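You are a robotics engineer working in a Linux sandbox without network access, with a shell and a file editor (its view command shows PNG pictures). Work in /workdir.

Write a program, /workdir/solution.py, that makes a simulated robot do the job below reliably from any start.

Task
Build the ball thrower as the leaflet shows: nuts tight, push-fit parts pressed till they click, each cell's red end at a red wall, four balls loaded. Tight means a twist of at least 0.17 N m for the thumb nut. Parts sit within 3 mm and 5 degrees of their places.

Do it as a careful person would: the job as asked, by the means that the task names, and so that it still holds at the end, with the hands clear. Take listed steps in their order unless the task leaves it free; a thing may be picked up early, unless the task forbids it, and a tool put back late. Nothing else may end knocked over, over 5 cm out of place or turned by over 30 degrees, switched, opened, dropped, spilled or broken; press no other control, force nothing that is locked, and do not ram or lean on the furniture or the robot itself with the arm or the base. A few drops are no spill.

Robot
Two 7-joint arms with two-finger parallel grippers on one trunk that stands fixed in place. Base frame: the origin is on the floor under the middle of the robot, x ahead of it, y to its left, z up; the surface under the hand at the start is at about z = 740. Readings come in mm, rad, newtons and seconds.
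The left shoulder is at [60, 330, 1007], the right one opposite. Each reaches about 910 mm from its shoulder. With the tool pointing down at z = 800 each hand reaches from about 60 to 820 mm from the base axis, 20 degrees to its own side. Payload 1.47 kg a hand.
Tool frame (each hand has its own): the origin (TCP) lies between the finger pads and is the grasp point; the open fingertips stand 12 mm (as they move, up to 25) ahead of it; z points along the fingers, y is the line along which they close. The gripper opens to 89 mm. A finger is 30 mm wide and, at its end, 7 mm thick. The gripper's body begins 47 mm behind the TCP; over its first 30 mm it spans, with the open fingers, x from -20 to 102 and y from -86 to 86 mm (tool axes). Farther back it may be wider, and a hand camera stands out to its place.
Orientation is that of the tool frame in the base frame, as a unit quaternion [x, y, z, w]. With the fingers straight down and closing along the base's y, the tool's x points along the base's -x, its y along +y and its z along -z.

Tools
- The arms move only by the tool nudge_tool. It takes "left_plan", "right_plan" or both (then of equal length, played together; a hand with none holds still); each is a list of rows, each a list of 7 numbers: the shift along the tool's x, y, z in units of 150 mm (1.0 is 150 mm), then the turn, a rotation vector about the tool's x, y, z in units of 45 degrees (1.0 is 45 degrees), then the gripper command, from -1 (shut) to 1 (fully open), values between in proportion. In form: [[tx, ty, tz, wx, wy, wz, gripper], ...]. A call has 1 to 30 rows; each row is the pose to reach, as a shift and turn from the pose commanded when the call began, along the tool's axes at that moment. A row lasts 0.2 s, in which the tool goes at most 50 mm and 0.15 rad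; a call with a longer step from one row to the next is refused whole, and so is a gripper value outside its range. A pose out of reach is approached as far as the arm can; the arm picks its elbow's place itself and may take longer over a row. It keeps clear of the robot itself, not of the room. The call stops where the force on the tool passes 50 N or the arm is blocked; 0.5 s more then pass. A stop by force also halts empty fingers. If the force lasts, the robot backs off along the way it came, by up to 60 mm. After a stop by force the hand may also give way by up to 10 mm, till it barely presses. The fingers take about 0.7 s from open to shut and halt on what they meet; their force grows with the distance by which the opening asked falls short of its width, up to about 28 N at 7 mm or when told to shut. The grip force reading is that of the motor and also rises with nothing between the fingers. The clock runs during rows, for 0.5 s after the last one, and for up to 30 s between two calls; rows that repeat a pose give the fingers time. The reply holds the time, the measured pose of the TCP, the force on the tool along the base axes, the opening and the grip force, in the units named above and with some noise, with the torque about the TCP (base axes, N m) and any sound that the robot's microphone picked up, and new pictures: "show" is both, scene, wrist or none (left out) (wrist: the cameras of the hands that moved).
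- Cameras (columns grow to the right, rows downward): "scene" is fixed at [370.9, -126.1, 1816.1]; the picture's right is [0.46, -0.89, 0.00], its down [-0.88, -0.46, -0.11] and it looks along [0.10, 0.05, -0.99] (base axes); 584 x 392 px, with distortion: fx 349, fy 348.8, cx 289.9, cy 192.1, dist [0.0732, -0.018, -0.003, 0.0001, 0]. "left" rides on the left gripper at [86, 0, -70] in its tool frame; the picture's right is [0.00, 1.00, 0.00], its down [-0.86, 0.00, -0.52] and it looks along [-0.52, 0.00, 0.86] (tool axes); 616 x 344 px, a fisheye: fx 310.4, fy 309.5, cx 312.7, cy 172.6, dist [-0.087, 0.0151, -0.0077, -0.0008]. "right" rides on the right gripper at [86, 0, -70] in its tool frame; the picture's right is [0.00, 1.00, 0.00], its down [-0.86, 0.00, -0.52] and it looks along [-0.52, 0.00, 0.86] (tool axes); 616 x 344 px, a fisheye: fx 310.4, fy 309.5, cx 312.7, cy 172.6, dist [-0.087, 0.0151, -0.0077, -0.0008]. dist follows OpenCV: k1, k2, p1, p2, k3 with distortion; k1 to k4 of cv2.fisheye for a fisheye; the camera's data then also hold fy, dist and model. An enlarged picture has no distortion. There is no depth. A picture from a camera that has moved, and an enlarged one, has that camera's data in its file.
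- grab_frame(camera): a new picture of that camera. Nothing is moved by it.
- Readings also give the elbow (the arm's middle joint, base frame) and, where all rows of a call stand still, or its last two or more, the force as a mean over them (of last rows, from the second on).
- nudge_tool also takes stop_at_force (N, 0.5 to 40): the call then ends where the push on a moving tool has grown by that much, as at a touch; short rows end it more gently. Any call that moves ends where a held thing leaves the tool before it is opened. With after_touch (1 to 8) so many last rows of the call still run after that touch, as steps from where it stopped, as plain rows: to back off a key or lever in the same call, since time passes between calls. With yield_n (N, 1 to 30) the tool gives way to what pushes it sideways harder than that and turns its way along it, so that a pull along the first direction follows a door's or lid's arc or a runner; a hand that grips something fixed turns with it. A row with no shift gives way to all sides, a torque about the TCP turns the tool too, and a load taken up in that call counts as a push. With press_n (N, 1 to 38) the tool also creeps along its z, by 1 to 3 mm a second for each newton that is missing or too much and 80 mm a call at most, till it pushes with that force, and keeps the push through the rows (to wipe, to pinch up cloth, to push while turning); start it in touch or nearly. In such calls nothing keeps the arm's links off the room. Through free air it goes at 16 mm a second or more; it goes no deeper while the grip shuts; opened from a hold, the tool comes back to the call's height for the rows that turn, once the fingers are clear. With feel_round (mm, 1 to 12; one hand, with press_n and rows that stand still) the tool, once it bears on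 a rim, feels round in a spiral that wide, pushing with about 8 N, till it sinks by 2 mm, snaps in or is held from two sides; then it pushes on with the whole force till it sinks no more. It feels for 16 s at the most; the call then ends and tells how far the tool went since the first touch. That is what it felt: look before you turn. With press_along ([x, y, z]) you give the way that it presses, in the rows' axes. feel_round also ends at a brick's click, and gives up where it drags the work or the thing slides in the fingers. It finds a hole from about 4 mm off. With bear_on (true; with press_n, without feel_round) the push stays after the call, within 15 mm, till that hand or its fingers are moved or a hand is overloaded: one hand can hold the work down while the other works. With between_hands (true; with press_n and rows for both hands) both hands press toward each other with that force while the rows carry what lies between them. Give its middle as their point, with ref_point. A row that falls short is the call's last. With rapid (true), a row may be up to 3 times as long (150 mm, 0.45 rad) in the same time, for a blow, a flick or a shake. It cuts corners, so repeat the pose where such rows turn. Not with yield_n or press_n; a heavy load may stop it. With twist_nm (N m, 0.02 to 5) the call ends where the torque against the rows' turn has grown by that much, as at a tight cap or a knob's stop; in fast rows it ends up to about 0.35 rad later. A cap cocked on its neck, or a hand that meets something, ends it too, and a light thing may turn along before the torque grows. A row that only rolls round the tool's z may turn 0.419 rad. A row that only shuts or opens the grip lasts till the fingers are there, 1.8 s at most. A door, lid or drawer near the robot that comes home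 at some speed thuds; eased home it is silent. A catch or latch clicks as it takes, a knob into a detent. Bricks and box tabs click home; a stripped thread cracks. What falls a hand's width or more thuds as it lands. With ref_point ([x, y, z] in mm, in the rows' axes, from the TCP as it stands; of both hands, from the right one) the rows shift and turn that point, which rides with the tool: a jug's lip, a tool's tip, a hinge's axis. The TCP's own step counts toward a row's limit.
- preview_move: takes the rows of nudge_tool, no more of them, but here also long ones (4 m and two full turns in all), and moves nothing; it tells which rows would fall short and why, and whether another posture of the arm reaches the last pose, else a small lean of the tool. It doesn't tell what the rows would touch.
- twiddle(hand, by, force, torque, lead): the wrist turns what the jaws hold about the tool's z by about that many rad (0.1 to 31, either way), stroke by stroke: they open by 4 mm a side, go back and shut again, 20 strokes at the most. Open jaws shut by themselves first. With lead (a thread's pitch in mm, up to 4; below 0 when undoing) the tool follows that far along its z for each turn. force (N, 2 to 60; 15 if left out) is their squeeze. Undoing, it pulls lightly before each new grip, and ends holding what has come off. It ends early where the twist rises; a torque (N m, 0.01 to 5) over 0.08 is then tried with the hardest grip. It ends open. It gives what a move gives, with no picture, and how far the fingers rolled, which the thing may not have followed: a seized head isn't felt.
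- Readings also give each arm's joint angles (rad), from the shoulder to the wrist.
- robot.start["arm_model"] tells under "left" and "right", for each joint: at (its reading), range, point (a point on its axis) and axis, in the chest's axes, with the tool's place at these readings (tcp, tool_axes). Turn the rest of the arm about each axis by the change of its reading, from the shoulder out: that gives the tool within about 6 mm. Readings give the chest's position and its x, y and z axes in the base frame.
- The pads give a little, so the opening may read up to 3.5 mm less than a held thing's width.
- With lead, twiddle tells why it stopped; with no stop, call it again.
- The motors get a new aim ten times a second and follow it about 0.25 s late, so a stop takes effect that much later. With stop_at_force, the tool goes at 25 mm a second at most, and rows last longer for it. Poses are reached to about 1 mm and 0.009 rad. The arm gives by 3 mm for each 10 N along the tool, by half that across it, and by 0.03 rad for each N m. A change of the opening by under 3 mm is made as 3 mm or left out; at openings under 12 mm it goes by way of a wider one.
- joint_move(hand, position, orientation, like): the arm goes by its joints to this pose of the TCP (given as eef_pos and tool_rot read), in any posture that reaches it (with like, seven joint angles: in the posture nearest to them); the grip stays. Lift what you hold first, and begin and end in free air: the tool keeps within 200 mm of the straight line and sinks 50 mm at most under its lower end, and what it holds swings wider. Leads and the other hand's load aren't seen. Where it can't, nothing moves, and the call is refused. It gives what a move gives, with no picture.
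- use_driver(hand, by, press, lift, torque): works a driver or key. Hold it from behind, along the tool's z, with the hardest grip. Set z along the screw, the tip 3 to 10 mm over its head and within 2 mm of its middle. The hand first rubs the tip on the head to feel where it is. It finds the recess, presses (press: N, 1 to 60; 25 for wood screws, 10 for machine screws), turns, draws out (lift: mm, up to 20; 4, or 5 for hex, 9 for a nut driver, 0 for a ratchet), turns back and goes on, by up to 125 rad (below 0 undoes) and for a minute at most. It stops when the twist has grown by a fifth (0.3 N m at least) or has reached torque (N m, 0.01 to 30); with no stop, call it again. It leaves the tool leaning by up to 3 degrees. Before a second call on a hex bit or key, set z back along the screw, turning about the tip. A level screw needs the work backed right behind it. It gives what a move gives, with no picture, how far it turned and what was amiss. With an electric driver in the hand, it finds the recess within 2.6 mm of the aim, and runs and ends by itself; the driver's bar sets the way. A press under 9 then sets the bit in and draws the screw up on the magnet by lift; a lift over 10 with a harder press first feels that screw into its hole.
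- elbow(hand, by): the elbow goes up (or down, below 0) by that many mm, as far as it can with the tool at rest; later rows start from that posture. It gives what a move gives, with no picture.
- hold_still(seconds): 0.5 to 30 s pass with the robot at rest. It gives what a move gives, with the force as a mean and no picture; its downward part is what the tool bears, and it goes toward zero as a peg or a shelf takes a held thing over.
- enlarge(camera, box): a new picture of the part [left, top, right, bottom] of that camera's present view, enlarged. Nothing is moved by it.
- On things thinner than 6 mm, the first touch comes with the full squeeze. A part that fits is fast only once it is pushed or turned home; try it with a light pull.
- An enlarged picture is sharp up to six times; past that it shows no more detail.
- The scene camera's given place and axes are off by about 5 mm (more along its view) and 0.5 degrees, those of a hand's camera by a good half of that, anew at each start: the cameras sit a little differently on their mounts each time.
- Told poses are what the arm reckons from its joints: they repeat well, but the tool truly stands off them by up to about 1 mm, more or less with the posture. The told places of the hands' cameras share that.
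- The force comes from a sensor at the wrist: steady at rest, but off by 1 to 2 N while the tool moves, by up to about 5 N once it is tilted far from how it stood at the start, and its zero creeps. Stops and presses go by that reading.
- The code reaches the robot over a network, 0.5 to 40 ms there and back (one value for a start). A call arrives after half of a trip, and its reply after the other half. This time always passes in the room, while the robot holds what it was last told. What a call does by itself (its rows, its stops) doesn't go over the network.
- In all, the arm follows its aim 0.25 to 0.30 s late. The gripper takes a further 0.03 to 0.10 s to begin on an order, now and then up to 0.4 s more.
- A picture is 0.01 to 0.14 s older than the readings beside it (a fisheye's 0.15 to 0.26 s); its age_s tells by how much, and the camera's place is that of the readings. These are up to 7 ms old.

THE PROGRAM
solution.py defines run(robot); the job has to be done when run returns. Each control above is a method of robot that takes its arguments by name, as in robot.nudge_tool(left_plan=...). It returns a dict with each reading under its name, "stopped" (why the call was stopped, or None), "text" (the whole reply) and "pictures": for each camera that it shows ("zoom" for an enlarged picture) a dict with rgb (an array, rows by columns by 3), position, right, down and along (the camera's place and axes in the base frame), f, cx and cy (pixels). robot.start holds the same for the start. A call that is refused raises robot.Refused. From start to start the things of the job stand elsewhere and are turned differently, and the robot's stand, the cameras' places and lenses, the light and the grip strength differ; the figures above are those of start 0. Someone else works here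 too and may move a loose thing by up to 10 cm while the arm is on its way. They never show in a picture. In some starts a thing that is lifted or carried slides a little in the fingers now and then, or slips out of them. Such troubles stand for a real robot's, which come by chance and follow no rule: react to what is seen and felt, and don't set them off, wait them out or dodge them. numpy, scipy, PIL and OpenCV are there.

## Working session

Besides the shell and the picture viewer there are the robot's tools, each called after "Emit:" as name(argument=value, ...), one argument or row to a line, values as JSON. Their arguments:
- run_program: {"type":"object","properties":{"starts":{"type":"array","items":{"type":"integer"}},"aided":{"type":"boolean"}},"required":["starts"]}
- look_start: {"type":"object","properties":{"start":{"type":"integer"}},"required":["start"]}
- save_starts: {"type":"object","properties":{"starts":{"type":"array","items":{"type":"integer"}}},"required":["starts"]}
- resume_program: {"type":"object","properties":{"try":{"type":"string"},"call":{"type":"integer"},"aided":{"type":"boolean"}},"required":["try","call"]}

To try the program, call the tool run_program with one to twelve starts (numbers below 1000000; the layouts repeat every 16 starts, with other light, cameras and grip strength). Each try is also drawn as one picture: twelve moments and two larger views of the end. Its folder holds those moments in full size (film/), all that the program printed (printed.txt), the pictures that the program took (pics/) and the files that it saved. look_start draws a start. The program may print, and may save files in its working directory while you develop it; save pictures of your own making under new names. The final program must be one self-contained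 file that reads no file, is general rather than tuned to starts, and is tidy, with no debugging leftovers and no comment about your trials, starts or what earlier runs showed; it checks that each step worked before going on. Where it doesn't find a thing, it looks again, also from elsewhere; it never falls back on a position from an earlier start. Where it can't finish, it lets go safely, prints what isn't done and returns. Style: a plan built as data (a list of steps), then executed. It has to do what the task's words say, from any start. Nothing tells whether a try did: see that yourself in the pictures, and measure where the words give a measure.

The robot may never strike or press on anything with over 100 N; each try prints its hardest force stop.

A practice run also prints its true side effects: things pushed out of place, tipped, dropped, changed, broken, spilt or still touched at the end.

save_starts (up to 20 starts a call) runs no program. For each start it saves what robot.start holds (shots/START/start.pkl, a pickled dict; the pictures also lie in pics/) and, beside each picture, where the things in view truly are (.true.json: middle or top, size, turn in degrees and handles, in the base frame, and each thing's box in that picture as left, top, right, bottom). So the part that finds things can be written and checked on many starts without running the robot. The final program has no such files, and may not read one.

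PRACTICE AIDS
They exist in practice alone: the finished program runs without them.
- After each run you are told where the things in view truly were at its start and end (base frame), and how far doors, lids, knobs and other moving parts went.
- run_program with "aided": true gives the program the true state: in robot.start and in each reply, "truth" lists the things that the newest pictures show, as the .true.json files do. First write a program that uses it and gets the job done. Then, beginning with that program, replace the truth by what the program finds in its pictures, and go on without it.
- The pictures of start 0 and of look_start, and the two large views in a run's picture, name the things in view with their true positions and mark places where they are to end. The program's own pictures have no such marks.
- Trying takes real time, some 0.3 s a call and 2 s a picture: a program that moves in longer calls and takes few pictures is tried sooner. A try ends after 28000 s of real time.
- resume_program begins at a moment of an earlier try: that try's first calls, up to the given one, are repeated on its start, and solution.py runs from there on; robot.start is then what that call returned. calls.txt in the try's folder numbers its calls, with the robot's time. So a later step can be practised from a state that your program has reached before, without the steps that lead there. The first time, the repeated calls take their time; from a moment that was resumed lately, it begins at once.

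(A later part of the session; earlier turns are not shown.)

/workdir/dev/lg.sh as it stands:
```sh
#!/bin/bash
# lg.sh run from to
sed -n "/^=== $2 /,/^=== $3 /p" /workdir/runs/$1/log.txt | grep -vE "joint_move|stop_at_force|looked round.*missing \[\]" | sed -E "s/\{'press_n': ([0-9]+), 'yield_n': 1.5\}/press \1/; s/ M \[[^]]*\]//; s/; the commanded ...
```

```bash
cd /workdir; cat > dev/dl.sh <<'E'
#!/bin/bash
# dl.sh run from to : compact log without repeats
/workdir/dev/lg.sh $1 $2 $3 ${4:-150} | grep -vE "base \[|twist_nm|press |pressed to|touch at|looked round|load moved| \{\} F" | sed -E 's/ cpu [0-9.]+//; s/ (match|sup) / /g' | awk '{k=$0; gsub(/[-0-9. ]/,"",k); c[k]++; if ($1=="===") delete c; if (c[k]<=3) print}'
E
chmod +x dev/dl.sh; dev/dl.sh 026_start2 0 99 130
```

```text
=== 0 left motor after call 32 t=26.8 real 84
 gauged right level 748.6 mount [ 0.53 0.17 -5.22]
 gauged left level 748.6 mount [-1.28 0.04 -2.38]
 plan left cost 3.4 lean 0 direct True from [-169.31 5.24 0.03] up [0. 0. 1.]
 #45 located motor [-169.6 4.91 0.26] flat True 0.58
 [62.6] picked w 23.9 in hand vs plan [-0.27 0.11 0.01 -0.04 -0.1 -0.4 ] 0.55
 DROPPED at [-60.62 -43.68 120.48] after 156.0
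PRINT left motor: the left hand did not arrive (dropped for the test)
 #54 identify motor at [-111.69 -20.64 18.92] up [0. 0. 1.] 0.67 0.72 flat False sure True
 truth: off 2.1 size [24.0, 24.0, 67.0]
 plan left cost 3.6 lean 0 direct True from [-111.69 -20.64 18.92] up [0. 0. 1.]
 #57 located motor [-112.41 -21.51 18.58] flat False 0.21
 [82.7] picked w 23.9 in hand vs plan [-0.4 0.14 -0.35 0.25 0.28 -0.01] 0.56
 inserted True clicked False off [ 0.22 -0.57 0.11 -0.05 -0.09 0. ]
 #69 [96.2] inspect fitted [-0.23 -0.7 0.03 0.04 0.03 0. ] 0.62 (1.19) 0.68 view 0.88
=== 1 right motor after call 69 t=96.2 real 197
 plan left cost 3.6 lean 0 direct True from [-229.4 5.15 0.01] up [0. 0. 1.]
 #72 located motor [-229.47 5.42 0.09] flat True 0.60
 [105.7] picked w 24.4 in hand vs plan [ 0.35 0.4 0.61 0.11 -0.17 0.29] 0.60
 DROPPED at [-51.78 -29.28 140.28] after 213.0
PRINT right motor: the left hand did not arrive (dropped for the test)
 #81 identify motor at [-102.85 -18. 18.86] up [0. 0. 1.] 0.64 0.73 flat False sure True
 truth: off 2.2 size [24.0, 24.0, 67.0]
 plan left cost 3.8 lean 0 direct True from [-102.85 -18. 18.86] up [0. 0. 1.]
 #84 located motor [-103.51 -18.69 18.58] flat False 0.22
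 [126.8] picked w 24.4 in hand vs plan [-0.99 0.13 -0. 0.3 0.11 0.35] 0.58
 inserted True clicked False off [-0.4 -0.13 0.25 0.19 0.25 -0. ]
 #95 [139.5] inspect fitted [ 0.24 -0.31 0.49 -0.05 -0.14 0. ] 0.61 (1.18) 0.71 view 0.88
=== 2 left spacer after call 95 t=139.5 real 272
 plan left cost 2.8 lean 0 direct True from [-170.95 -59.95 -2.58] up [ 0. -0.01 1. ]
 #98 located spacer [-169.36 -60.06 -0.01] flat True 0.65
 [147.3] picked w 14.4 in hand vs plan [ 0.72 0.23 -0.24 -0.01 -0.08 0.08] 0.61
 DROPPED at [-95.2 -49.67 118.98] after 113.0
PRINT left spacer: the left hand did not arrive (dropped for the test)
 #107 identify spacer at [-156.92 -47.49 7.36] up [1. 0. 0.] 0.66 0.81 flat True sure True
 truth: off 1.3 size [15.0, 15.0, 31.0]
 plan left cost 2.8 lean 0 direct True from [-227.25 -60.28 -3.85] up [ 0.01 -0.01 1. ]
 #110 located spacer [-224.21 -60.18 -0.17] flat True 0.61
 [165.2] picked w 14.0 in hand vs plan [-0.09 -0.13 0.7 0.07 -0. -0.1 ] 0.60
 inserted True clicked False off [ 0.35 -0.59 0.05 0.02 -0.24 -0. ]
 #121 [179.0] inspect fitted [-0.88 0.53 -1.04 0.3 -1.75 -0. ] 0.77 (1.16) 0.82 view 0.90
=== 3 right spacer after call 121 t=179.0 real 346
 plan left cost 15.0 lean 40 direct False from [-157.23 -47.86 7.36] up [1. 0. 0.]
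 #124 located spacer [-126.63 -52.22 7.3 ] flat True 0.66
 [188.7] picked w 14.0 in hand vs plan [ 0.35 0.56 0.92 -0.84 -0.16 0.07] 0.57
 DROPPED at [ -0.57 -16.54 137.98] after 205.0
PRINT right spacer: the left hand did not arrive (dropped for the test)
 #133 identify spacer at [-77.7 -5.39 25.22] up [ 1. -0. 0.] 0.71 0.67 flat False sure True
 truth: off 1.0 size [15.0, 15.0, 31.0]
PRINT right spacer: neither hand can take the spacer to its seat
 #136 identify spacer at [-56.63 -28.61 24.53] up [ 1. 0. -0.] 0.64 0.68 flat False sure True
 truth: off 0.7 size [15.0, 15.0, 31.0]
PRINT right spacer: neither hand can take the spacer to its seat
 #139 identify spacer at [-80. -3.09 24.6 ] up [ 0.91 -0.12 -0.4 ] 0.56 0.63 flat False sure True
 truth: off 7.3 size [15.0, 15.0, 31.0]
 #142 identify spacer at [-213.42 -294.08 49.37] up [ 0.86 -0.5 -0.11] 0.45 0.96 flat False sure False
 #143 identify spacer at [-210.71 -293.03 50.28] up [ 0.8 -0.57 -0.16] 0.45 0.96 flat False sure False
 #144 identify spacer at [-237.11 -335.74 7.5 ] up [ 1. -0. -0.] 0.30 0.96 flat True sure False
 plan left cost 11.4 lean 50 direct False from [-213.42 -294.08 49.37] up [ 0.86 -0.5 -0.11]
 #147 identify spacer at [-324.09 -285.69 7.5 ] up [ 1. -0.01 0. ] 0.01 0.00 flat True sure False
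PRINT right spacer: the spacer is not where it was
 #152 identify spacer at [-256.8 -353.38 -2.51] up [0.99 0.01 0.17] 0.46 0.59 flat False sure False
PRINT right spacer: neither hand can take the spacer to its seat
 #156 identify spacer at [-239.11 -409.25 7.5 ] up [ 1. -0. -0.] 0.05 0.86 flat True sure False
FAILED right spacer giving up on the right spacer
=== 4 clamp plate after call 195 t=572.2 real 1319
 plan left cost 4.1 lean 0 direct True from [169.58 36.24 9.31] up [0. 0. 1.]
 #198 located clamp plate [169.5 35.65 10.32] flat False 0.36
 [610.4] picked w 42.0 in hand vs plan [-0.45 0.07 -0.93 0.27 0.08 -0.13] 0.75
 DROPPED at [108.92 5.56 102.28] after 91.0
PRINT clamp plate: the left hand did not arrive (dropped for the test)
 #207 identify clamp plate at [154.2 27.95 10.2 ] up [-0. 0. 1.] 0.83 0.83 flat False sure True
 truth: off 1.4 size [218.0, 42.0, 5.0]
 #208 identify spacer at [-68.48 -16. 31.19] up [-0. 0. -1.] 0.22 0.68 flat True sure False
 truth: off 8.9 size [15.0, 15.0, 31.0]
 #209 identify spacer at [-65.11 -20.85 1.38] up [ 0.07 -0.62 0.78] 0.46 0.69 flat False sure False
 truth: off 11.9 size [15.0, 15.0, 31.0]
 #212 identify spacer at [-245.27 -339.23 7.51] up [ 1. -0. 0.] 0.30 0.97 flat True sure False
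 #213 identify spacer at [-205.57 -296.6 46.41] up [ 0.77 -0.64 0.04] 0.45 0.96 flat False sure False
 #214 identify spacer at [-229.29 -296.87 46.89] up [ 0.93 -0.36 0.03] 0.43 0.96 flat False sure False
PRINT clamp plate: neither hand can take the clamp plate to its seat
 #219 identify clamp plate at [152.65 27.63 9.88] up [0. 0. 1.] 0.79 0.88 flat False sure True
PRINT clamp plate: neither hand can take the clamp plate to its seat
 #222 identify clamp plate at [152.66 27.3 9.91] up [0. 0. 1.] 0.79 0.88 flat False sure True
PRINT clamp plate: neither hand can take the clamp plate to its seat
FAILED clamp plate giving up on the clamp plate
=== 5 left thumb nut after call 252 t=770.8 real 1690
 plan left cost 2.5 lean 0 direct True from [-289.03 -55.81 0.02] up [ 0. -0. 1.]
 #257 located thumb nut [-289.23 -55.39 0.05] flat True 0.75
 [791.4] picked w 24.4 in hand vs plan [ 0.45 0.27 -0.06 0.15 0.12 0.21] 0.55
 DROPPED at [-95.61 -49.91 110.08] after 201.0
PRINT left thumb nut: the left hand did not arrive (dropped for the test)
 #268 identify clamp plate at [152.79 27.61 9.87] up [0. 0. 1.] 0.77 0.88 flat False sure True
 truth: off 2.0 size [218.0, 42.0, 5.0]
 #273 identify thumb nut at [-156.34 -52.75 0. ] up [0. 0. 1.] 0.72 0.96 flat True sure True
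 truth: off 1.2 size [25.0, 25.0, 15.0]
 plan left cost 2.5 lean 0 direct True from [-349.93 -56.04 -0.07] up [ 0. -0. 1.]
 #276 located thumb nut [-349.58 -56.3 0.27] flat True 0.73
 [822.1] picked w 23.9 in hand vs plan [ 0.18 0.02 -0.17 0.02 -0.19 -0.16] 0.72
 inserted True clicked False off [-0.53 -0.38 5.96 0.04 0.09 0.04]
 #287 [833.5] inspect fitted [-0.2 0.01 6.09 0.14 0.18 0. ] 0.71 (1.10) 0.97 view 1.00
=== 6 right thumb nut after call 287 t=833.5 real 1784
 plan left cost 2.9 lean 0 direct True from [-156.43 -51.49 0. ] up [0. 0. 1.]
 #290 located thumb nut [-156.54 -51.33 0.12] flat True 0.76
 [845.0] picked w 27.6 in hand vs plan [ 0.47 -1.97 0.94 -0.59 0.06 0.06] 0.60
 DROPPED at [-87.83 -51.07 130.28] after 115.0
PRINT right thumb nut: the left hand did not arrive (dropped for the test)
 #299 identify thumb nut at [-145.22 -59.89 0.11] up [-0. 0. 1.] 0.76 0.96 flat True sure True
 truth: off 1.2 size [25.0, 25.0, 15.0]
 plan left cost 3.3 lean 0 direct True from [-145.22 -59.89 0.11] up [-0. 0. 1.]
 #302 located thumb nut [-145.15 -59.64 0.22] flat True 0.75
 [860.2] picked w 23.9 in hand vs plan [ 0.4 0.31 -0.13 0.01 -0.09 0.1 ] 0.65
 inserted True clicked False off [-0.35 0.1 6.26 -0.53 0.18 0.11]
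 #313 [872.7] inspect fitted [-0.28 0.16 5.84 0.45 0.25 -0. ] 0.68 (1.05) 0.97 view 1.00
=== 7 left flywheel after call 313 t=872.7 real 1875
 plan right cost 3.7 lean 0 direct True from [335.75 154.4 -0.09] up [-0. 0. 1.]
 #318 located flywheel [334.94 154.24 21.66] flat True 0.58
 [886.9] picked w 47.2 in hand vs plan [-0.67 -0.21 0.91 0.06 0.16 -0.52] 0.54
 DROPPED at [227.38 97.24 64.68] after 102.0
PRINT left flywheel: the right hand did not arrive (dropped for the test)
 #327 identify flywheel at [272.01 111.71 30.88] up [-0.28 0.41 -0.87] 0.56 0.75 flat False sure True
 truth: off 1.5 size [56.0, 56.0, 22.0]
 plan right cost 4.3 lean 0 direct True from [245.93 154.84 -0.21] up [-0. 0. 1.]
 #330 located flywheel [245.09 155.2 21.93] flat True 0.62
 [906.0] picked w 47.2 in hand vs plan [-0.71 0.01 1.42 -0.15 -0.18 0.62] 0.48
 inserted True clicked True off [ 1.38 -1.56 0.29 -0.81 0.06 0. ]
 #342 [922.9] inspect fitted [ 0.27 0.23 -0.38 -0.2 -0.15 0. ] 0.63 (1.25) 0.74 view 1.00
=== 8 right flywheel after call 342 t=922.9 real 1959
 plan right cost 8.0 lean 10 direct False from [272.89 111.64 30.88] up [-0.28 0.41 -0.87]
 #344 GONE flywheel [266.99 120.66 12.16]
 #345 identify flywheel at [262.32 131.3 0.12] up [-0. -0. 1.] 0.50 0.91 flat True sure True
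 truth: off 0.8 size [56.0, 56.0, 22.0]
 #346 located flywheel [262.26 131.26 0.07] flat True 0.47
 re-plan [ -4.17 1.07 -16.2 -37.26 -17. 147.64]
 plan right cost 3.5 lean 0 direct True from [262.26 131.26 0.07] up [-0. -0. 1.]
 #349 located flywheel [261.18 130.8 21.54] flat True 0.57
 [937.5] picked w 47.6 in hand vs plan [ 0.77 -0.19 0.65 0.15 -0.16 2.01] 0.56
 DROPPED at [173.32 56.29 59.98] after 105.0
PRINT right flywheel: the right hand did not arrive (dropped for the test)
 #358 identify flywheel at [232.26 107.42 21.6 ] up [-0. -0. -1.] 0.50 0.88 flat True sure True
 truth: off 1.4 size [56.0, 56.0, 22.0]
 plan right cost 3.7 lean 0 direct True from [232.26 107.42 21.6 ] up [-0. -0. -1.]
 #361 located flywheel [232.52 107.46 21.55] flat True 0.58
 [953.8] picked w 46.3 in hand vs plan [ 0.43 -0.12 1.23 0.1 0. 0.15] 0.50
 inserted True clicked True off [ 0.38 -0.38 -0.14 -0.36 0.09 -0. ]
 #373 [969.8] inspect fitted [ 0.38 -0.37 -0.12 -0.16 -0.32 -0. ] 0.68 (1.36) 0.82 view 1.00
=== 9 front cell after call 373 t=969.8 real 2041
 plan right cost 6.8 lean 10 direct True from [329.02 0.48 8.88] up [-1. -0. -0.01]
 #376 located cell [329.11 0.13 8.67] flat True 0.74
 [979.5] picked w 18.3 in hand vs plan [-0.37 -0.51 0.6 0.21 0.04 0.2 ] 0.63
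 DROPPED at [145.37 7.42 84.88] after 191.0
PRINT front cell: the right hand did not arrive (dropped for the test)
 #384 GONE servo [244.5 -54.06 -0.06]
 #385 identify cell at [231.17 -48.78 8.98] up [ 1. -0. -0.] 0.62 0.88 flat True sure True
 truth: off 1.6 size [65.0, 18.0, 18.0]
 #386 identify servo at [242.42 -64.52 0.08] up [-0. 0. 1.] 0.61 0.88 flat True sure True
 plan right cost 7.6 lean 10 direct True from [330.67 -54.83 5.92] up [-1. -0. 0.]
 #389 located cell [328.81 -55.2 8.74] flat True 0.76
 [1001.1] picked w 18.3 in hand vs plan [ 0.26 0.17 0.43 0.21 -0.16 0.27] 0.58
 inserted True clicked True off [ 1.53 -0.76 -0.82 -0.37 0.45 0.12]
 #404 [1022.9] inspect fitted [-0.04 0.11 -0.25 0.24 0.25 0. ] 0.85 (1.22) 0.89 view 0.85
=== 10 back cell after call 404 t=1022.9 real 2145
 plan left cost 11.3 lean 0 direct False from [230.61 -48.64 8.98] up [ 1. -0. -0.]
 #409 located cell [232.53 -47.78 9.02] flat True 0.73
 re-plan [ 0.04 -0.99 1.86 0.11 0.13 0. ]
 plan left cost 9.9 lean 0 direct False from [232.53 -47.78 9.02] up [ 1. -0. -0.]
 #412 located cell [232.7 -48.08 8.94] flat True 0.76
 [1053.9] picked w 18.1 in hand vs plan [-0.17 -0.33 -0.21 -0.58 -0.34 0.07] 0.68
 DROPPED at [ -9.09 -46.17 137.18] after 242.0
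PRINT back cell: the left hand did not arrive (dropped for the test)
 #421 identify cell at [210.44 -69.71 18.38] up [0.94 0.08 0.33] 0.63 0.90 flat False sure True
 truth: off 1.0 size [65.0, 18.0, 18.0]
 plan left cost 8.7 lean 0 direct False from [210.44 -69.71 18.38] up [0.94 0.08 0.33]
PRINT back cell: the left hand did not arrive (out of reach)
PRINT back cell: the left hand did not arrive (out of reach)
 plan right cost 11.1 lean 20 direct True from [210.44 -69.71 18.38] up [-0.94 -0.08 0.33]
 #430 GONE servo [241.8 -64.42 0.08]
 #431 identify servo at [299.93 -79.1 -0.08] up [-0.01 -0. 1. ] 0.15 0.50 flat True sure False
 #432 located cell [210.27 -69.83 18.46] flat False 0.68
 [1118.0] picked w 18.1 in hand vs plan [-0.01 0.46 0.34 -0.28 -0.42 -0.04] 0.53
 inserted True clicked True off [ 0.54 -0.23 -0.85 -0.3 0.19 -0.29]
 #448 [1145.2] inspect fitted [ 0.21 0.09 -0.59 0.03 0.53 0. ] 0.73 (1.04) 0.92 view 1.00
=== 11 control board after call 448 t=1145.2 real 2334
 plan right cost 4.9 lean 0 direct True from [253.13 17.26 -0.09] up [-0. 0. 1.]
 #453 identify servo at [291.62 -68.46 -0.11] up [-0. -0. 1.] 0.17 0.59 flat True sure False
 #454 located control board [253. 16.86 -0.04] flat False 0.44
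 [1163.3] picked w 30.4 in hand vs plan [-0.65 -0.48 -1.04 -0.89 0.41 -0.67] 0.50
 DROPPED at [77.94 37.47 65.98] after 204.0
PRINT control board: the right hand did not arrive (dropped for the test)
 #463 identify control board at [125.71 36.47 -0.01] up [-0. 0. 1.] 0.42 0.82 flat True sure True
 #468 identify control board at [118.11 33.34 17.53] up [-0.01 0.01 1. ] 0.48 0.84 flat False sure True
 #473 identify servo at [285.92 -78.54 7.84] up [0.19 0.98 0.02] 0.52 0.94 flat False sure True
 plan right cost 5.6 lean 0 direct True from [118.11 33.34 17.53] up [-0.01 0.01 1. ]
 #476 located control board [118.35 32.75 17.44] flat False 0.31
 [1202.5] picked w 30.0 in hand vs plan [ 0.95 0.05 -0.35 -0.13 0.47 0.03] 0.47
 #485 [1215.0] {'press_n': 22, 'feel_round': 2} F [-1.2 0.2 0.5] w 30.0 | : [-1.6, -3.3, -6.2] / heard: snap /  7 (right hand): it
 inserted True clicked True off [ 2.58 -0.37 -1.1 -0.36 0.08 0.19]
 #489 [1219.4] inspect fitted [-0.43 -0.04 0.61 -0.07 -0.56 -0.22] 0.51 (1.02) 0.63 view 0.99
=== 12 knob after call 489 t=1219.4 real 2460
 plan right cost 3.9 lean 0 direct True from [254.39 78.65 -0.04] up [-0. -0. 1.]
 #492 located knob [253.25 78.26 -0. ] flat True 0.56
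 [1226.5] picked w 18.8 in hand vs plan [-0.4 -0.01 0.54 0.08 0.21 -0.3 ] 0.59
 DROPPED at [89.13 37.53 94.48] after 174.0
PRINT knob: the right hand did not arrive (dropped for the test)
 #525 identify knob at [293.46 -72. 9.53] up [1. 0. 0.] 0.24 0.79 flat True sure False
 #554 identify knob at [594.07 91.88 9.49] up [ 1. -0. -0.] 0.20 0.45 flat True sure False
 #555 identify knob at [593.94 103.15 9.55] up [ 1. 0. -0.] 0.20 0.71 flat True sure False
 #562 GONE spacer [-207.25 -293.82 46.41]
 #563 identify spacer at [-256.25 -297.91 79.73] up [ 0.95 -0.27 -0.14] 0.46 0.94 flat False sure False
 truth: off 292.6 size [15.0, 15.0, 31.0]
 #564 identify spacer at [-230.16 -337.37 7.48] up [ 1. -0. -0.] 0.24 0.93 flat True sure False
 truth: off 326.8 size [15.0, 15.0, 31.0]
 #565 identify spacer at [-221.77 -299.72 75.37] up [ 0.83 -0.54 0.13] 0.36 0.96 flat False sure False
 truth: off 276.4 size [15.0, 15.0, 31.0]
FAILED knob no knob is to be seen
=== 13 servo after call 576 t=1358.2 real 2666
PRINT servo: neither hand can take the servo to its seat
 #579 identify servo at [288.21 -80.01 5.31] up [0.19 0.98 0.04] 0.55 0.91 flat False sure True
PRINT servo: neither hand can take the servo to its seat
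 #588 identify servo at [287.54 -79.83 5.83] up [0.19 0.98 0.04] 0.53 0.91 flat False sure True
PRINT servo: neither hand can take the servo to its seat
 #597 identify servo at [288.27 -79.92 5.22] up [0.18 0.98 0.04] 0.57 0.91 flat False sure True
FAILED servo giving up on the servo
=== 14 feeder after call 691 t=1603.3 real 2984
 plan left cost 3.9 lean 0 direct True from [-175.27 87.3 -0.26] up [ 0. -0. 1.]
 #694 located feeder [-175.55 88.07 0.66] flat True 0.58
 [1611.5] picked w 54.0 in hand vs plan [-0.04 -0.16 -0.26 -0.23 0.01 -0.4 ] 0.52
 DROPPED at [-68.12 37.62 165.78] after 125.0
PRINT feeder: the left hand did not arrive (dropped for the test)
 #705 identify feeder at [-148.3 62.97 0.2 ] up [-0. -0. 1.] 0.57 0.92 flat True sure True
 #706 identify servo at [288.25 -80.34 4.97] up [0.18 0.98 0.04] 0.55 0.91 flat False sure True
 plan left cost 3.9 lean 0 direct True from [-148.3 62.97 0.2 ] up [-0. -0. 1.]
 #713 located feeder [-146.49 64.02 0.51] flat True 0.59
 [1645.3] picked w 54.0 in hand vs plan [-0.56 -0.07 0.21 -0.02 -0.33 0.12] 0.56
 inserted True clicked False off [ 0.05 0.26 1.83 -0.07 0.21 -0.19]
 #724 [1657.9] inspect fitted [-0.32 -0.18 1.74 0.08 0.06 0.04] 0.64 (1.06) 0.93 view 0.99
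 #726 [1661.2] inspect fitted [-0.2 0.03 1.97 0.04 -0.08 -0.37] 0.58 (0.97) 0.96 view 1.00
 #732 [1671.6] inspect fitted [ 0.07 0.15 0.78 0.04 -0.1 -0.32] 0.62 (1.03) 0.96 view 1.00
=== 15 tube after call 732 t=1671.6 real 3100
 plan left cost 3.9 lean 0 direct True from [-86.52 167.27 -0.27] up [ 0. -0. 1.]
 #735 located tube [-86.74 166.89 0.63] flat True 0.69
 [1678.9] picked w 57.3 in hand vs plan [ 0.74 -0.71 0.43 -0.32 -0.32 0.02] 0.64
 DROPPED at [-38.81 77.17 259.28] after 145.0
PRINT tube: the left hand did not arrive (dropped for the test)
 #746 identify tube at [-38.53 122.45 23.67] up [1. 0. 0.04] 0.39 0.89 flat True sure False
 #747 identify knob at [-40.94 146.15 9.57] up [ 1. -0. 0.] 0.15 0.75 flat True sure False
 #748 identify knob at [-20.44 158.4 9.54] up [1. 0. 0.] 0.04 0.83 flat True sure False
 #749 identify knob at [-33.2 132.16 9.53] up [ 1. 0. -0.] 0.15 0.75 flat True sure False
 #754 identify tube at [-37.23 123.44 23.37] up [ 0.89 -0.46 0.05] 0.58 0.98 flat True sure True
 plan right cost 13.1 lean 50 direct False from [-37.23 123.44 23.37] up [ 0.89 -0.46 0.05]
 #759 located tube [-38.6 123.93 24.02] flat True 0.58
 [1724.2] picked w 57.5 in hand vs plan [-0.57 -0.38 -0.8 -0.07 0.11 -0.06] 0.55
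PRINT tube: the right hand did not arrive (out of reach)
 plan right cost 12.9 lean 50 direct False from [-37.55 123.19 28.9 ] up [-0.98 0.21 0.05]
 #780 identify tube at [-46.61 135.78 23.41] up [-0.98 0.21 0.05] 0.59 0.98 flat True sure True
 #780 located tube [-46.61 135.78 23.41] flat True 0.13
 re-plan [ 8.56 13.93 -1.86 7.15 -1.71 -0. ]
 plan right cost 12.6 lean 50 direct False from [-46.61 135.78 23.41] up [-0.97 0.22 0.05]
 [1771.3] picked w 57.3 in hand vs plan [-0.61 -0.23 -0.43 -0.09 0.08 -0.03] 0.59
PRINT tube: the right hand did not arrive (out of reach)
 plan right cost 10.7 lean 50 direct True from [-46.82 135.41 22.69] up [-0.97 0.22 0.05]
CAPPED
END 1808.7 real 3302
```

```bash
cd /workdir; ls; ls dev; wc -l src/*.py; dev/dl.sh 026_start7 0 99 130 | head -150
```

```text
build.sh
dev
pics
runs
shots
solution.py
src
start0
D_ball.pk
D_base.pk
D_base2.pk
D_board.pk
D_cell.pk
D_feeder.pk
D_knob.pk
D_motor.pk
D_nut.pk
D_plate.pk
D_servo.pk
D_spacer.pk
D_tube.pk
D_wheel.pk
colours.py
core.py
dl.sh
he_l.pk
leaf.py
lg.sh
lib0.py
loc.py
m_base.py
m_base2.py
m_base3.py
m_fing.py
m_parts.py
measure.py
mkresume.py
old_edges.py
ortho.py
reach.py
sh.py
src_021
src_025
src_old
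t1.py
t10.py
t11.py
t12.py
t13.py
t14.py
t15.py
t16.py
t17.py
t18.py
t19.py
t2.py
t20.py
t21.py
t22.py
t23.py
t3.py
t4.py
t5.py
t6.py
t7.py
t8.py
tri.py
viz.py
x1.py
x2.py
x3.py
x4.py
x5.py
x6.py
x_blob.py
x_common.py
x_drop.py
x_log.py
x_run.py
    10 src/00_head.py
    72 src/10_geometry.py
   208 src/20_shape.py
   136 src/25_parts.py
   124 src/27_kinds.py
    92 src/30_view.py
    77 src/32_fit.py
   138 src/34_find.py
   217 src/40_arm.py
   283 src/50_bench.py
   195 src/55_moves.py
   447 src/60_work.py
  1999 total
=== 0 left motor after call 32 t=28.2 real 88
 gauged right level 748.6 mount [ 2. -1.52 -3.77]
 gauged left level 748.9 mount [-2.26 -2.04 -0.57]
 plan left cost 4.0 lean 0 direct True from [-169.33 5.49 -0.01] up [0. 0. 1.]
 #45 located motor [-170.04 4.98 0.2 ] flat True 0.55
 [69.8] picked w 24.3 in hand vs plan [ 0.17 -0.13 -0.4 -0.11 -0.15 0.56] 0.54
 DROPPED at [-102.14 -26.29 121.93] after 107.0
PRINT left motor: the left hand did not arrive (dropped for the test)
 #54 identify motor at [-142.29 -8.75 0.17] up [ 0. -0. 1.] 0.55 0.76 flat True sure True
 truth: off 1.6 size [24.0, 24.0, 67.0]
 plan left cost 4.0 lean 0 direct True from [-229.1 5.39 -0.05] up [-0. 0. 1.]
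 #57 located motor [-229.71 5.13 0.18] flat True 0.52
 [89.6] picked w 23.9 in hand vs plan [ 0.22 0.39 -0.3 -0.09 -0.06 -0.47] 0.55
 inserted True clicked False off [-0.1 -0.23 0.53 0.28 -0.01 0. ]
 #68 [102.5] inspect fitted [ 0.18 -0.19 0.26 0.06 -0.04 -0. ] 0.58 (1.12) 0.66 view 0.88
=== 1 right motor after call 68 t=102.5 real 202
 plan left cost 4.5 lean 0 direct True from [-142.03 -8.96 0.17] up [ 0. -0. 1.]
 #71 located motor [-141.56 -8.25 0.18] flat True 0.53
 [112.7] picked w 23.9 in hand vs plan [-0.2 0.36 0.05 0.28 0.31 -0.15] 0.55
 DROPPED at [-99.65 -17.51 121.33] after 71.0
PRINT right motor: the left hand did not arrive (dropped for the test)
 #80 identify motor at [-142.91 -4.81 11.81] up [1. 0. 0.] 0.48 0.68 flat True sure True
 truth: off 0.6 size [24.0, 24.0, 67.0]
PRINT right motor: neither hand can take the motor to its seat
 #83 identify motor at [-142.42 -4.85 12.1 ] up [0.96 0.28 0. ] 0.54 0.81 flat True sure True
 truth: off 1.0 size [24.0, 24.0, 67.0]
PRINT right motor: neither hand can take the motor to its seat
 #86 identify motor at [-142.32 -4.91 11.95] up [1. 0. 0.] 0.54 0.80 flat True sure True
 truth: off 0.9 size [24.0, 24.0, 67.0]
PRINT right motor: neither hand can take the motor to its seat
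FAILED right motor giving up on the right motor
=== 2 left spacer after call 116 t=180.0 real 348
 plan left cost 3.5 lean 0 direct True from [-169.32 -59.61 -0.27] up [0. 0. 1.]
 #119 located spacer [-169.73 -60.04 -0.07] flat True 0.65
 [189.2] picked w 14.8 in hand vs plan [-0.18 0.16 -0. -0.02 0.05 0.42] 0.48
 DROPPED at [-95.38 -50.01 110.73] after 129.0
PRINT left spacer: the left hand did not arrive (dropped for the test)
 #128 identify motor at [-142.38 -5.03 11.85] up [0.83 0.56 0. ] 0.54 0.81 flat True sure True
 truth: off 0.9 size [24.0, 24.0, 67.0]
 #129 identify spacer at [-110.8 -52.52 17.75] up [-0. 0.01 1. ] 0.87 0.71 flat False sure True
 truth: off 0.9 size [15.0, 15.0, 31.0]
 plan left cost 4.3 lean 0 direct True from [-110.8 -52.52 17.75] up [-0. 0.01 1. ]
 #132 located spacer [-111.82 -52.16 17.25] flat False 0.35
 [210.8] picked w 14.1 in hand vs plan [-0.47 0.43 -0.02 0.24 1.14 -0.2 ] 0.53
 inserted True clicked False off [ 0.16 -0.25 -0.28 -0.12 0.16 -0. ]
 #143 [225.0] inspect fitted [-0.53 -0.31 -0.92 0.18 -1.02 -0. ] 0.74 (1.13) 0.86 view 0.92
=== 3 right spacer after call 143 t=225.0 real 444
 plan left cost 3.9 lean 0 direct True from [-228.05 -61.53 -5.53] up [ 0.02 -0.02 1. ]
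 #146 located spacer [-225.01 -59.81 -0.16] flat True 0.60
 re-plan [-2.51 -2.61 5.29 0.53 -0.96 0. ]
 plan left cost 3.8 lean 0 direct True from [-225.01 -59.81 -0.16] up [-0. -0.01 1. ]
 #149 located spacer [-224.99 -59.77 -0.11] flat True 0.63
 [237.3] picked w 14.4 in hand vs plan [-1.11 0.32 -0.01 -0.12 0.04 0.06] 0.69
 DROPPED at [-156.44 -56.2 84.73] after 71.0
PRINT right spacer: the left hand did not arrive (dropped for the test)
 #158 identify spacer at [-223.97 -59.79 0. ] up [-0. 0. 1.] 0.79 0.88 flat True sure True
 truth: off 0.8 size [15.0, 15.0, 31.0]
 plan left cost 3.7 lean 0 direct True from [-223.97 -59.79 0. ] up [-0. 0. 1.]
 #161 located spacer [-224.44 -59.62 -0.07] flat True 0.61
 [252.9] picked w 14.8 in hand vs plan [-0.61 0.2 -0.27 0.1 0.07 0.03] 0.61
 inserted True clicked False off [ 0.19 0.1 0.01 0.07 0.03 -0. ]
 #172 [268.9] inspect fitted [-0.93 0.62 -1.03 0.1 -1.47 0. ] 0.77 (1.16) 0.64 view 0.91
=== 4 clamp plate after call 172 t=268.9 real 535
 plan right cost 4.9 lean 0 direct True from [169.2 35.74 8.87] up [-0. 0. 1.]
 #177 located clamp plate [170.09 36.15 9.38] flat False 0.36
 [284.2] picked w 42.2 in hand vs plan [ 0.12 0.82 0.75 0.17 0.36 -0.04] 0.83
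 DROPPED at [ 97.36 -1.54 100.93] after 103.0
PRINT clamp plate: the right hand did not arrive (dropped for the test)
 #186 identify clamp plate at [142.19 21.26 14.16] up [-0.03 -0.14 0.99] 0.92 0.86 flat False sure True
 truth: off 1.5 size [218.0, 42.0, 5.0]
 plan right cost 10.1 lean 0 direct True from [142.19 21.26 14.16] up [-0.03 -0.14 0.99]
 #191 located clamp plate [144.3 23.05 19.48] flat False 0.38
 [314.4] picked w 42.2 in hand vs plan [ 0.32 0.69 0.35 -0.4 0.2 0.06] 0.83
 inserted True clicked False off [ 0.37 -0.29 0.18 -0.34 -0.22 -0.12]
 #202 [328.8] inspect fitted [-0.22 -0.2 -0.35 0.04 0.07 -0.09] 0.87 (1.24) 0.89 view 0.83
=== 5 left thumb nut after call 202 t=328.8 real 632
 plan left cost 3.5 lean 0 direct True from [-288.14 -56.66 -0.15] up [ 0. -0. 1.]
 #207 located thumb nut [-289.09 -56.93 0.19] flat True 0.72
 [341.8] picked w 23.9 in hand vs plan [-0.75 0.75 -0.34 0.26 0.21 0. ] 0.65
 DROPPED at [-96.22 -48.47 111.53] after 223.0
PRINT left thumb nut: the left hand did not arrive (dropped for the test)
 #216 identify thumb nut at [-148.69 -51.33 0.23] up [-0. 0. 1.] 0.70 0.96 flat True sure True
 truth: off 1.4 size [25.0, 25.0, 15.0]
 plan left cost 3.5 lean 0 direct True from [-349.1 -57.25 -0.14] up [-0. -0. 1.]
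 #219 located thumb nut [-349.14 -57.05 0.4 ] flat True 0.70
 [358.9] picked w 23.9 in hand vs plan [ 0.04 0.32 0.52 -0.05 -0.28 -0.41] 0.65
 inserted True clicked False off [ 0.44 0.39 6.07 -0.06 -0.02 0.11]
 #231 [372.6] inspect fitted [-0.03 0.08 6.33 -0.25 -0.16 -0. ] 0.65 (1.00) 0.97 view 1.00
=== 6 right thumb nut after call 231 t=372.6 real 696
 plan left cost 3.9 lean 0 direct True from [-149.64 -50.5 0.23] up [-0. 0. 1.]
 #234 located thumb nut [-149.66 -50.33 0.35] flat True 0.68
PRINT right thumb nut: the fingers met something on their way to the thumb nut
 plan left cost 4.2 lean 0 direct True from [-149.66 -50.33 0.35] up [ 0. -0. 1.]
 #238 located thumb nut [-149.33 -49.88 0.18] flat True 0.71
 [386.5] picked w 23.9 in hand vs plan [ 0.65 0.4 -0.78 0.25 0.07 0.04] 0.63
 DROPPED at [-25.75 -49.02 132.03] after 174.0
PRINT right thumb nut: the left hand did not arrive (dropped for the test)
 #247 identify thumb nut at [-167.44 -29.34 -0.04] up [ 0. -0. 1.] 0.21 0.93 flat True sure False
 truth: off 95.3 size [25.0, 25.0, 15.0]
 #248 identify thumb nut at [-138.91 -39.72 44.25] up [ 0.66 -0.19 0.72] 0.30 0.95 flat False sure False
 truth: off 42.9 size [25.0, 25.0, 15.0]
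 #249 identify thumb nut at [-181.68 -26.69 12.47] up [ 1. 0. -0.] 0.18 0.94 flat True sure False
 truth: off 98.2 size [25.0, 25.0, 15.0]
 #254 identify thumb nut at [-95.58 -46.23 58.81] up [-0.13 -0.36 0.92] 0.23 0.93 flat False sure False
 #255 identify thumb nut at [-98.69 -39.95 56.99] up [0.23 0.15 0.96] 0.37 0.95 flat False sure False
 #260 identify thumb nut at [-140.04 -85.11 12.48] up [ 1. -0. 0.] 0.29 0.90 flat True sure False
FAILED right thumb nut no thumb nut is to be seen
=== 7 left flywheel after call 331 t=552.4 real 1004
 plan right cost 4.2 lean 0 direct True from [333.41 154.63 -0.36] up [-0. 0.01 1. ]
 #334 located flywheel [334.09 155.23 21.27] flat True 0.59
 [560.8] picked w 47.5 in hand vs plan [ 0.01 -0.07 0.81 0.15 0.05 -1.05] 0.53
 DROPPED at [165.63 63.93 60.13] after 174.0
PRINT left flywheel: the right hand did not arrive (dropped for the test)
 #345 identify thumb nut at [-129.74 -43.03 54.65] up [ 0.56 -0.48 0.68] 0.27 0.94 flat False sure False
 truth: off 30.2 size [25.0, 25.0, 15.0]
 #346 identify thumb nut at [-182.39 -26.52 12.47] up [ 1. -0. -0.] 0.18 0.94 flat True sure False
 truth: off 98.9 size [25.0, 25.0, 15.0]
 #347 identify thumb nut at [-168.46 -28.57 0.03] up [ 0. -0. 1.] 0.21 0.93 flat True sure False
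 truth: off 96.2 size [25.0, 25.0, 15.0]
 #352 identify thumb nut at [-95.13 -45.1 54.13] up [-0.44 -0.07 0.9 ] 0.22 0.92 flat False sure False
 #354 GONE knob [253.73 77.23 -0.1 ]
 #355 identify flywheel at [257.54 103.15 30.36] up [-0.38 0.29 -0.88] 0.66 0.77 flat False sure True
 #356 identify knob at [250.15 60.15 0.05] up [-0. 0. 1.] 0.46 0.77 flat True sure True
 plan right cost 5.5 lean 0 direct True from [243.95 155.04 -0.44] up [-0. 0. 1.]
 #359 located flywheel [244.57 156.29 -0.3 ] flat True 0.57
 [607.2] picked w 47.5 in hand vs plan [ 0.27 0.71 -1.74 -0.18 -0.02 1.47] 0.49
 inserted True clicked True off [ 0.94 -0.73 -2.21 -1.13 0.17 -0. ]
 #371 [625.5] inspect fitted [ 0.26 -0.11 -0.42 0.08 0.09 -0. ] 0.57 (1.14) 0.74 view 1.00
=== 8 right flywheel after call 371 t=625.5 real 1135
 plan right cost 8.6 lean 10 direct False from [257.72 103.97 30.36] up [-0.38 0.29 -0.88]
 #374 GONE flywheel [255.6 114.18 11.44]
 #374 GONE knob [250.42 60.96 0.05]
 #375 identify flywheel at [239.42 77.05 0.06] up [0. 0. 1.] 0.18 0.83 flat True sure False
 truth: off 8.8 size [56.0, 56.0, 22.0]
PRINT right flywheel: the flywheel is not where it was
 #380 identify thumb nut at [-174.16 -8.94 12.5 ] up [ 1. -0. 0.] 0.21 0.94 flat True sure False
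 truth: off 98.2 size [25.0, 25.0, 15.0]
 #381 identify thumb nut at [-167.02 -29.52 0.05] up [0. 0. 1.] 0.20 0.93 flat True sure False
 truth: off 95.3 size [25.0, 25.0, 15.0]
 #382 identify thumb nut at [-181.4 -27.89 12.51] up [ 1. -0. 0.] 0.20 0.93 flat True sure False
 #387 identify thumb nut at [-95.01 -40.05 59.17] up [-0.37 0.05 0.93] 0.36 0.95 flat False sure False
 #390 identify flywheel at [237.72 77.32 29.49] up [ 0.37 0.01 -0.93] 0.53 0.82 flat False sure True
 plan right cost 7.8 lean 10 direct False from [237.72 77.32 29.49] up [ 0.37 0.01 -0.93]
 #397 located flywheel [243.63 72.58 9.11] flat False 0.60
 [678.5] picked w 46.4 in hand vs plan [ 0.06 0.34 0.08 -0.04 0.04 0.26] 0.53
 DROPPED at [343.22 83.7 45.33] after 142.0
PRINT right flywheel: the right hand did not arrive (dropped for the test)
 #415 identify thumb nut at [-106. -43.74 70.49] up [ 0.76 0.18 -0.63] 0.22 0.90 flat False sure False
 #418 identify flywheel at [316.03 82.19 21.43] up [-0. -0. -1.] 0.57 0.86 flat True sure True
 #419 identify knob at [252.27 58.37 0.41] up [-0.02 0.13 0.99] 0.69 0.91 flat False sure True
```

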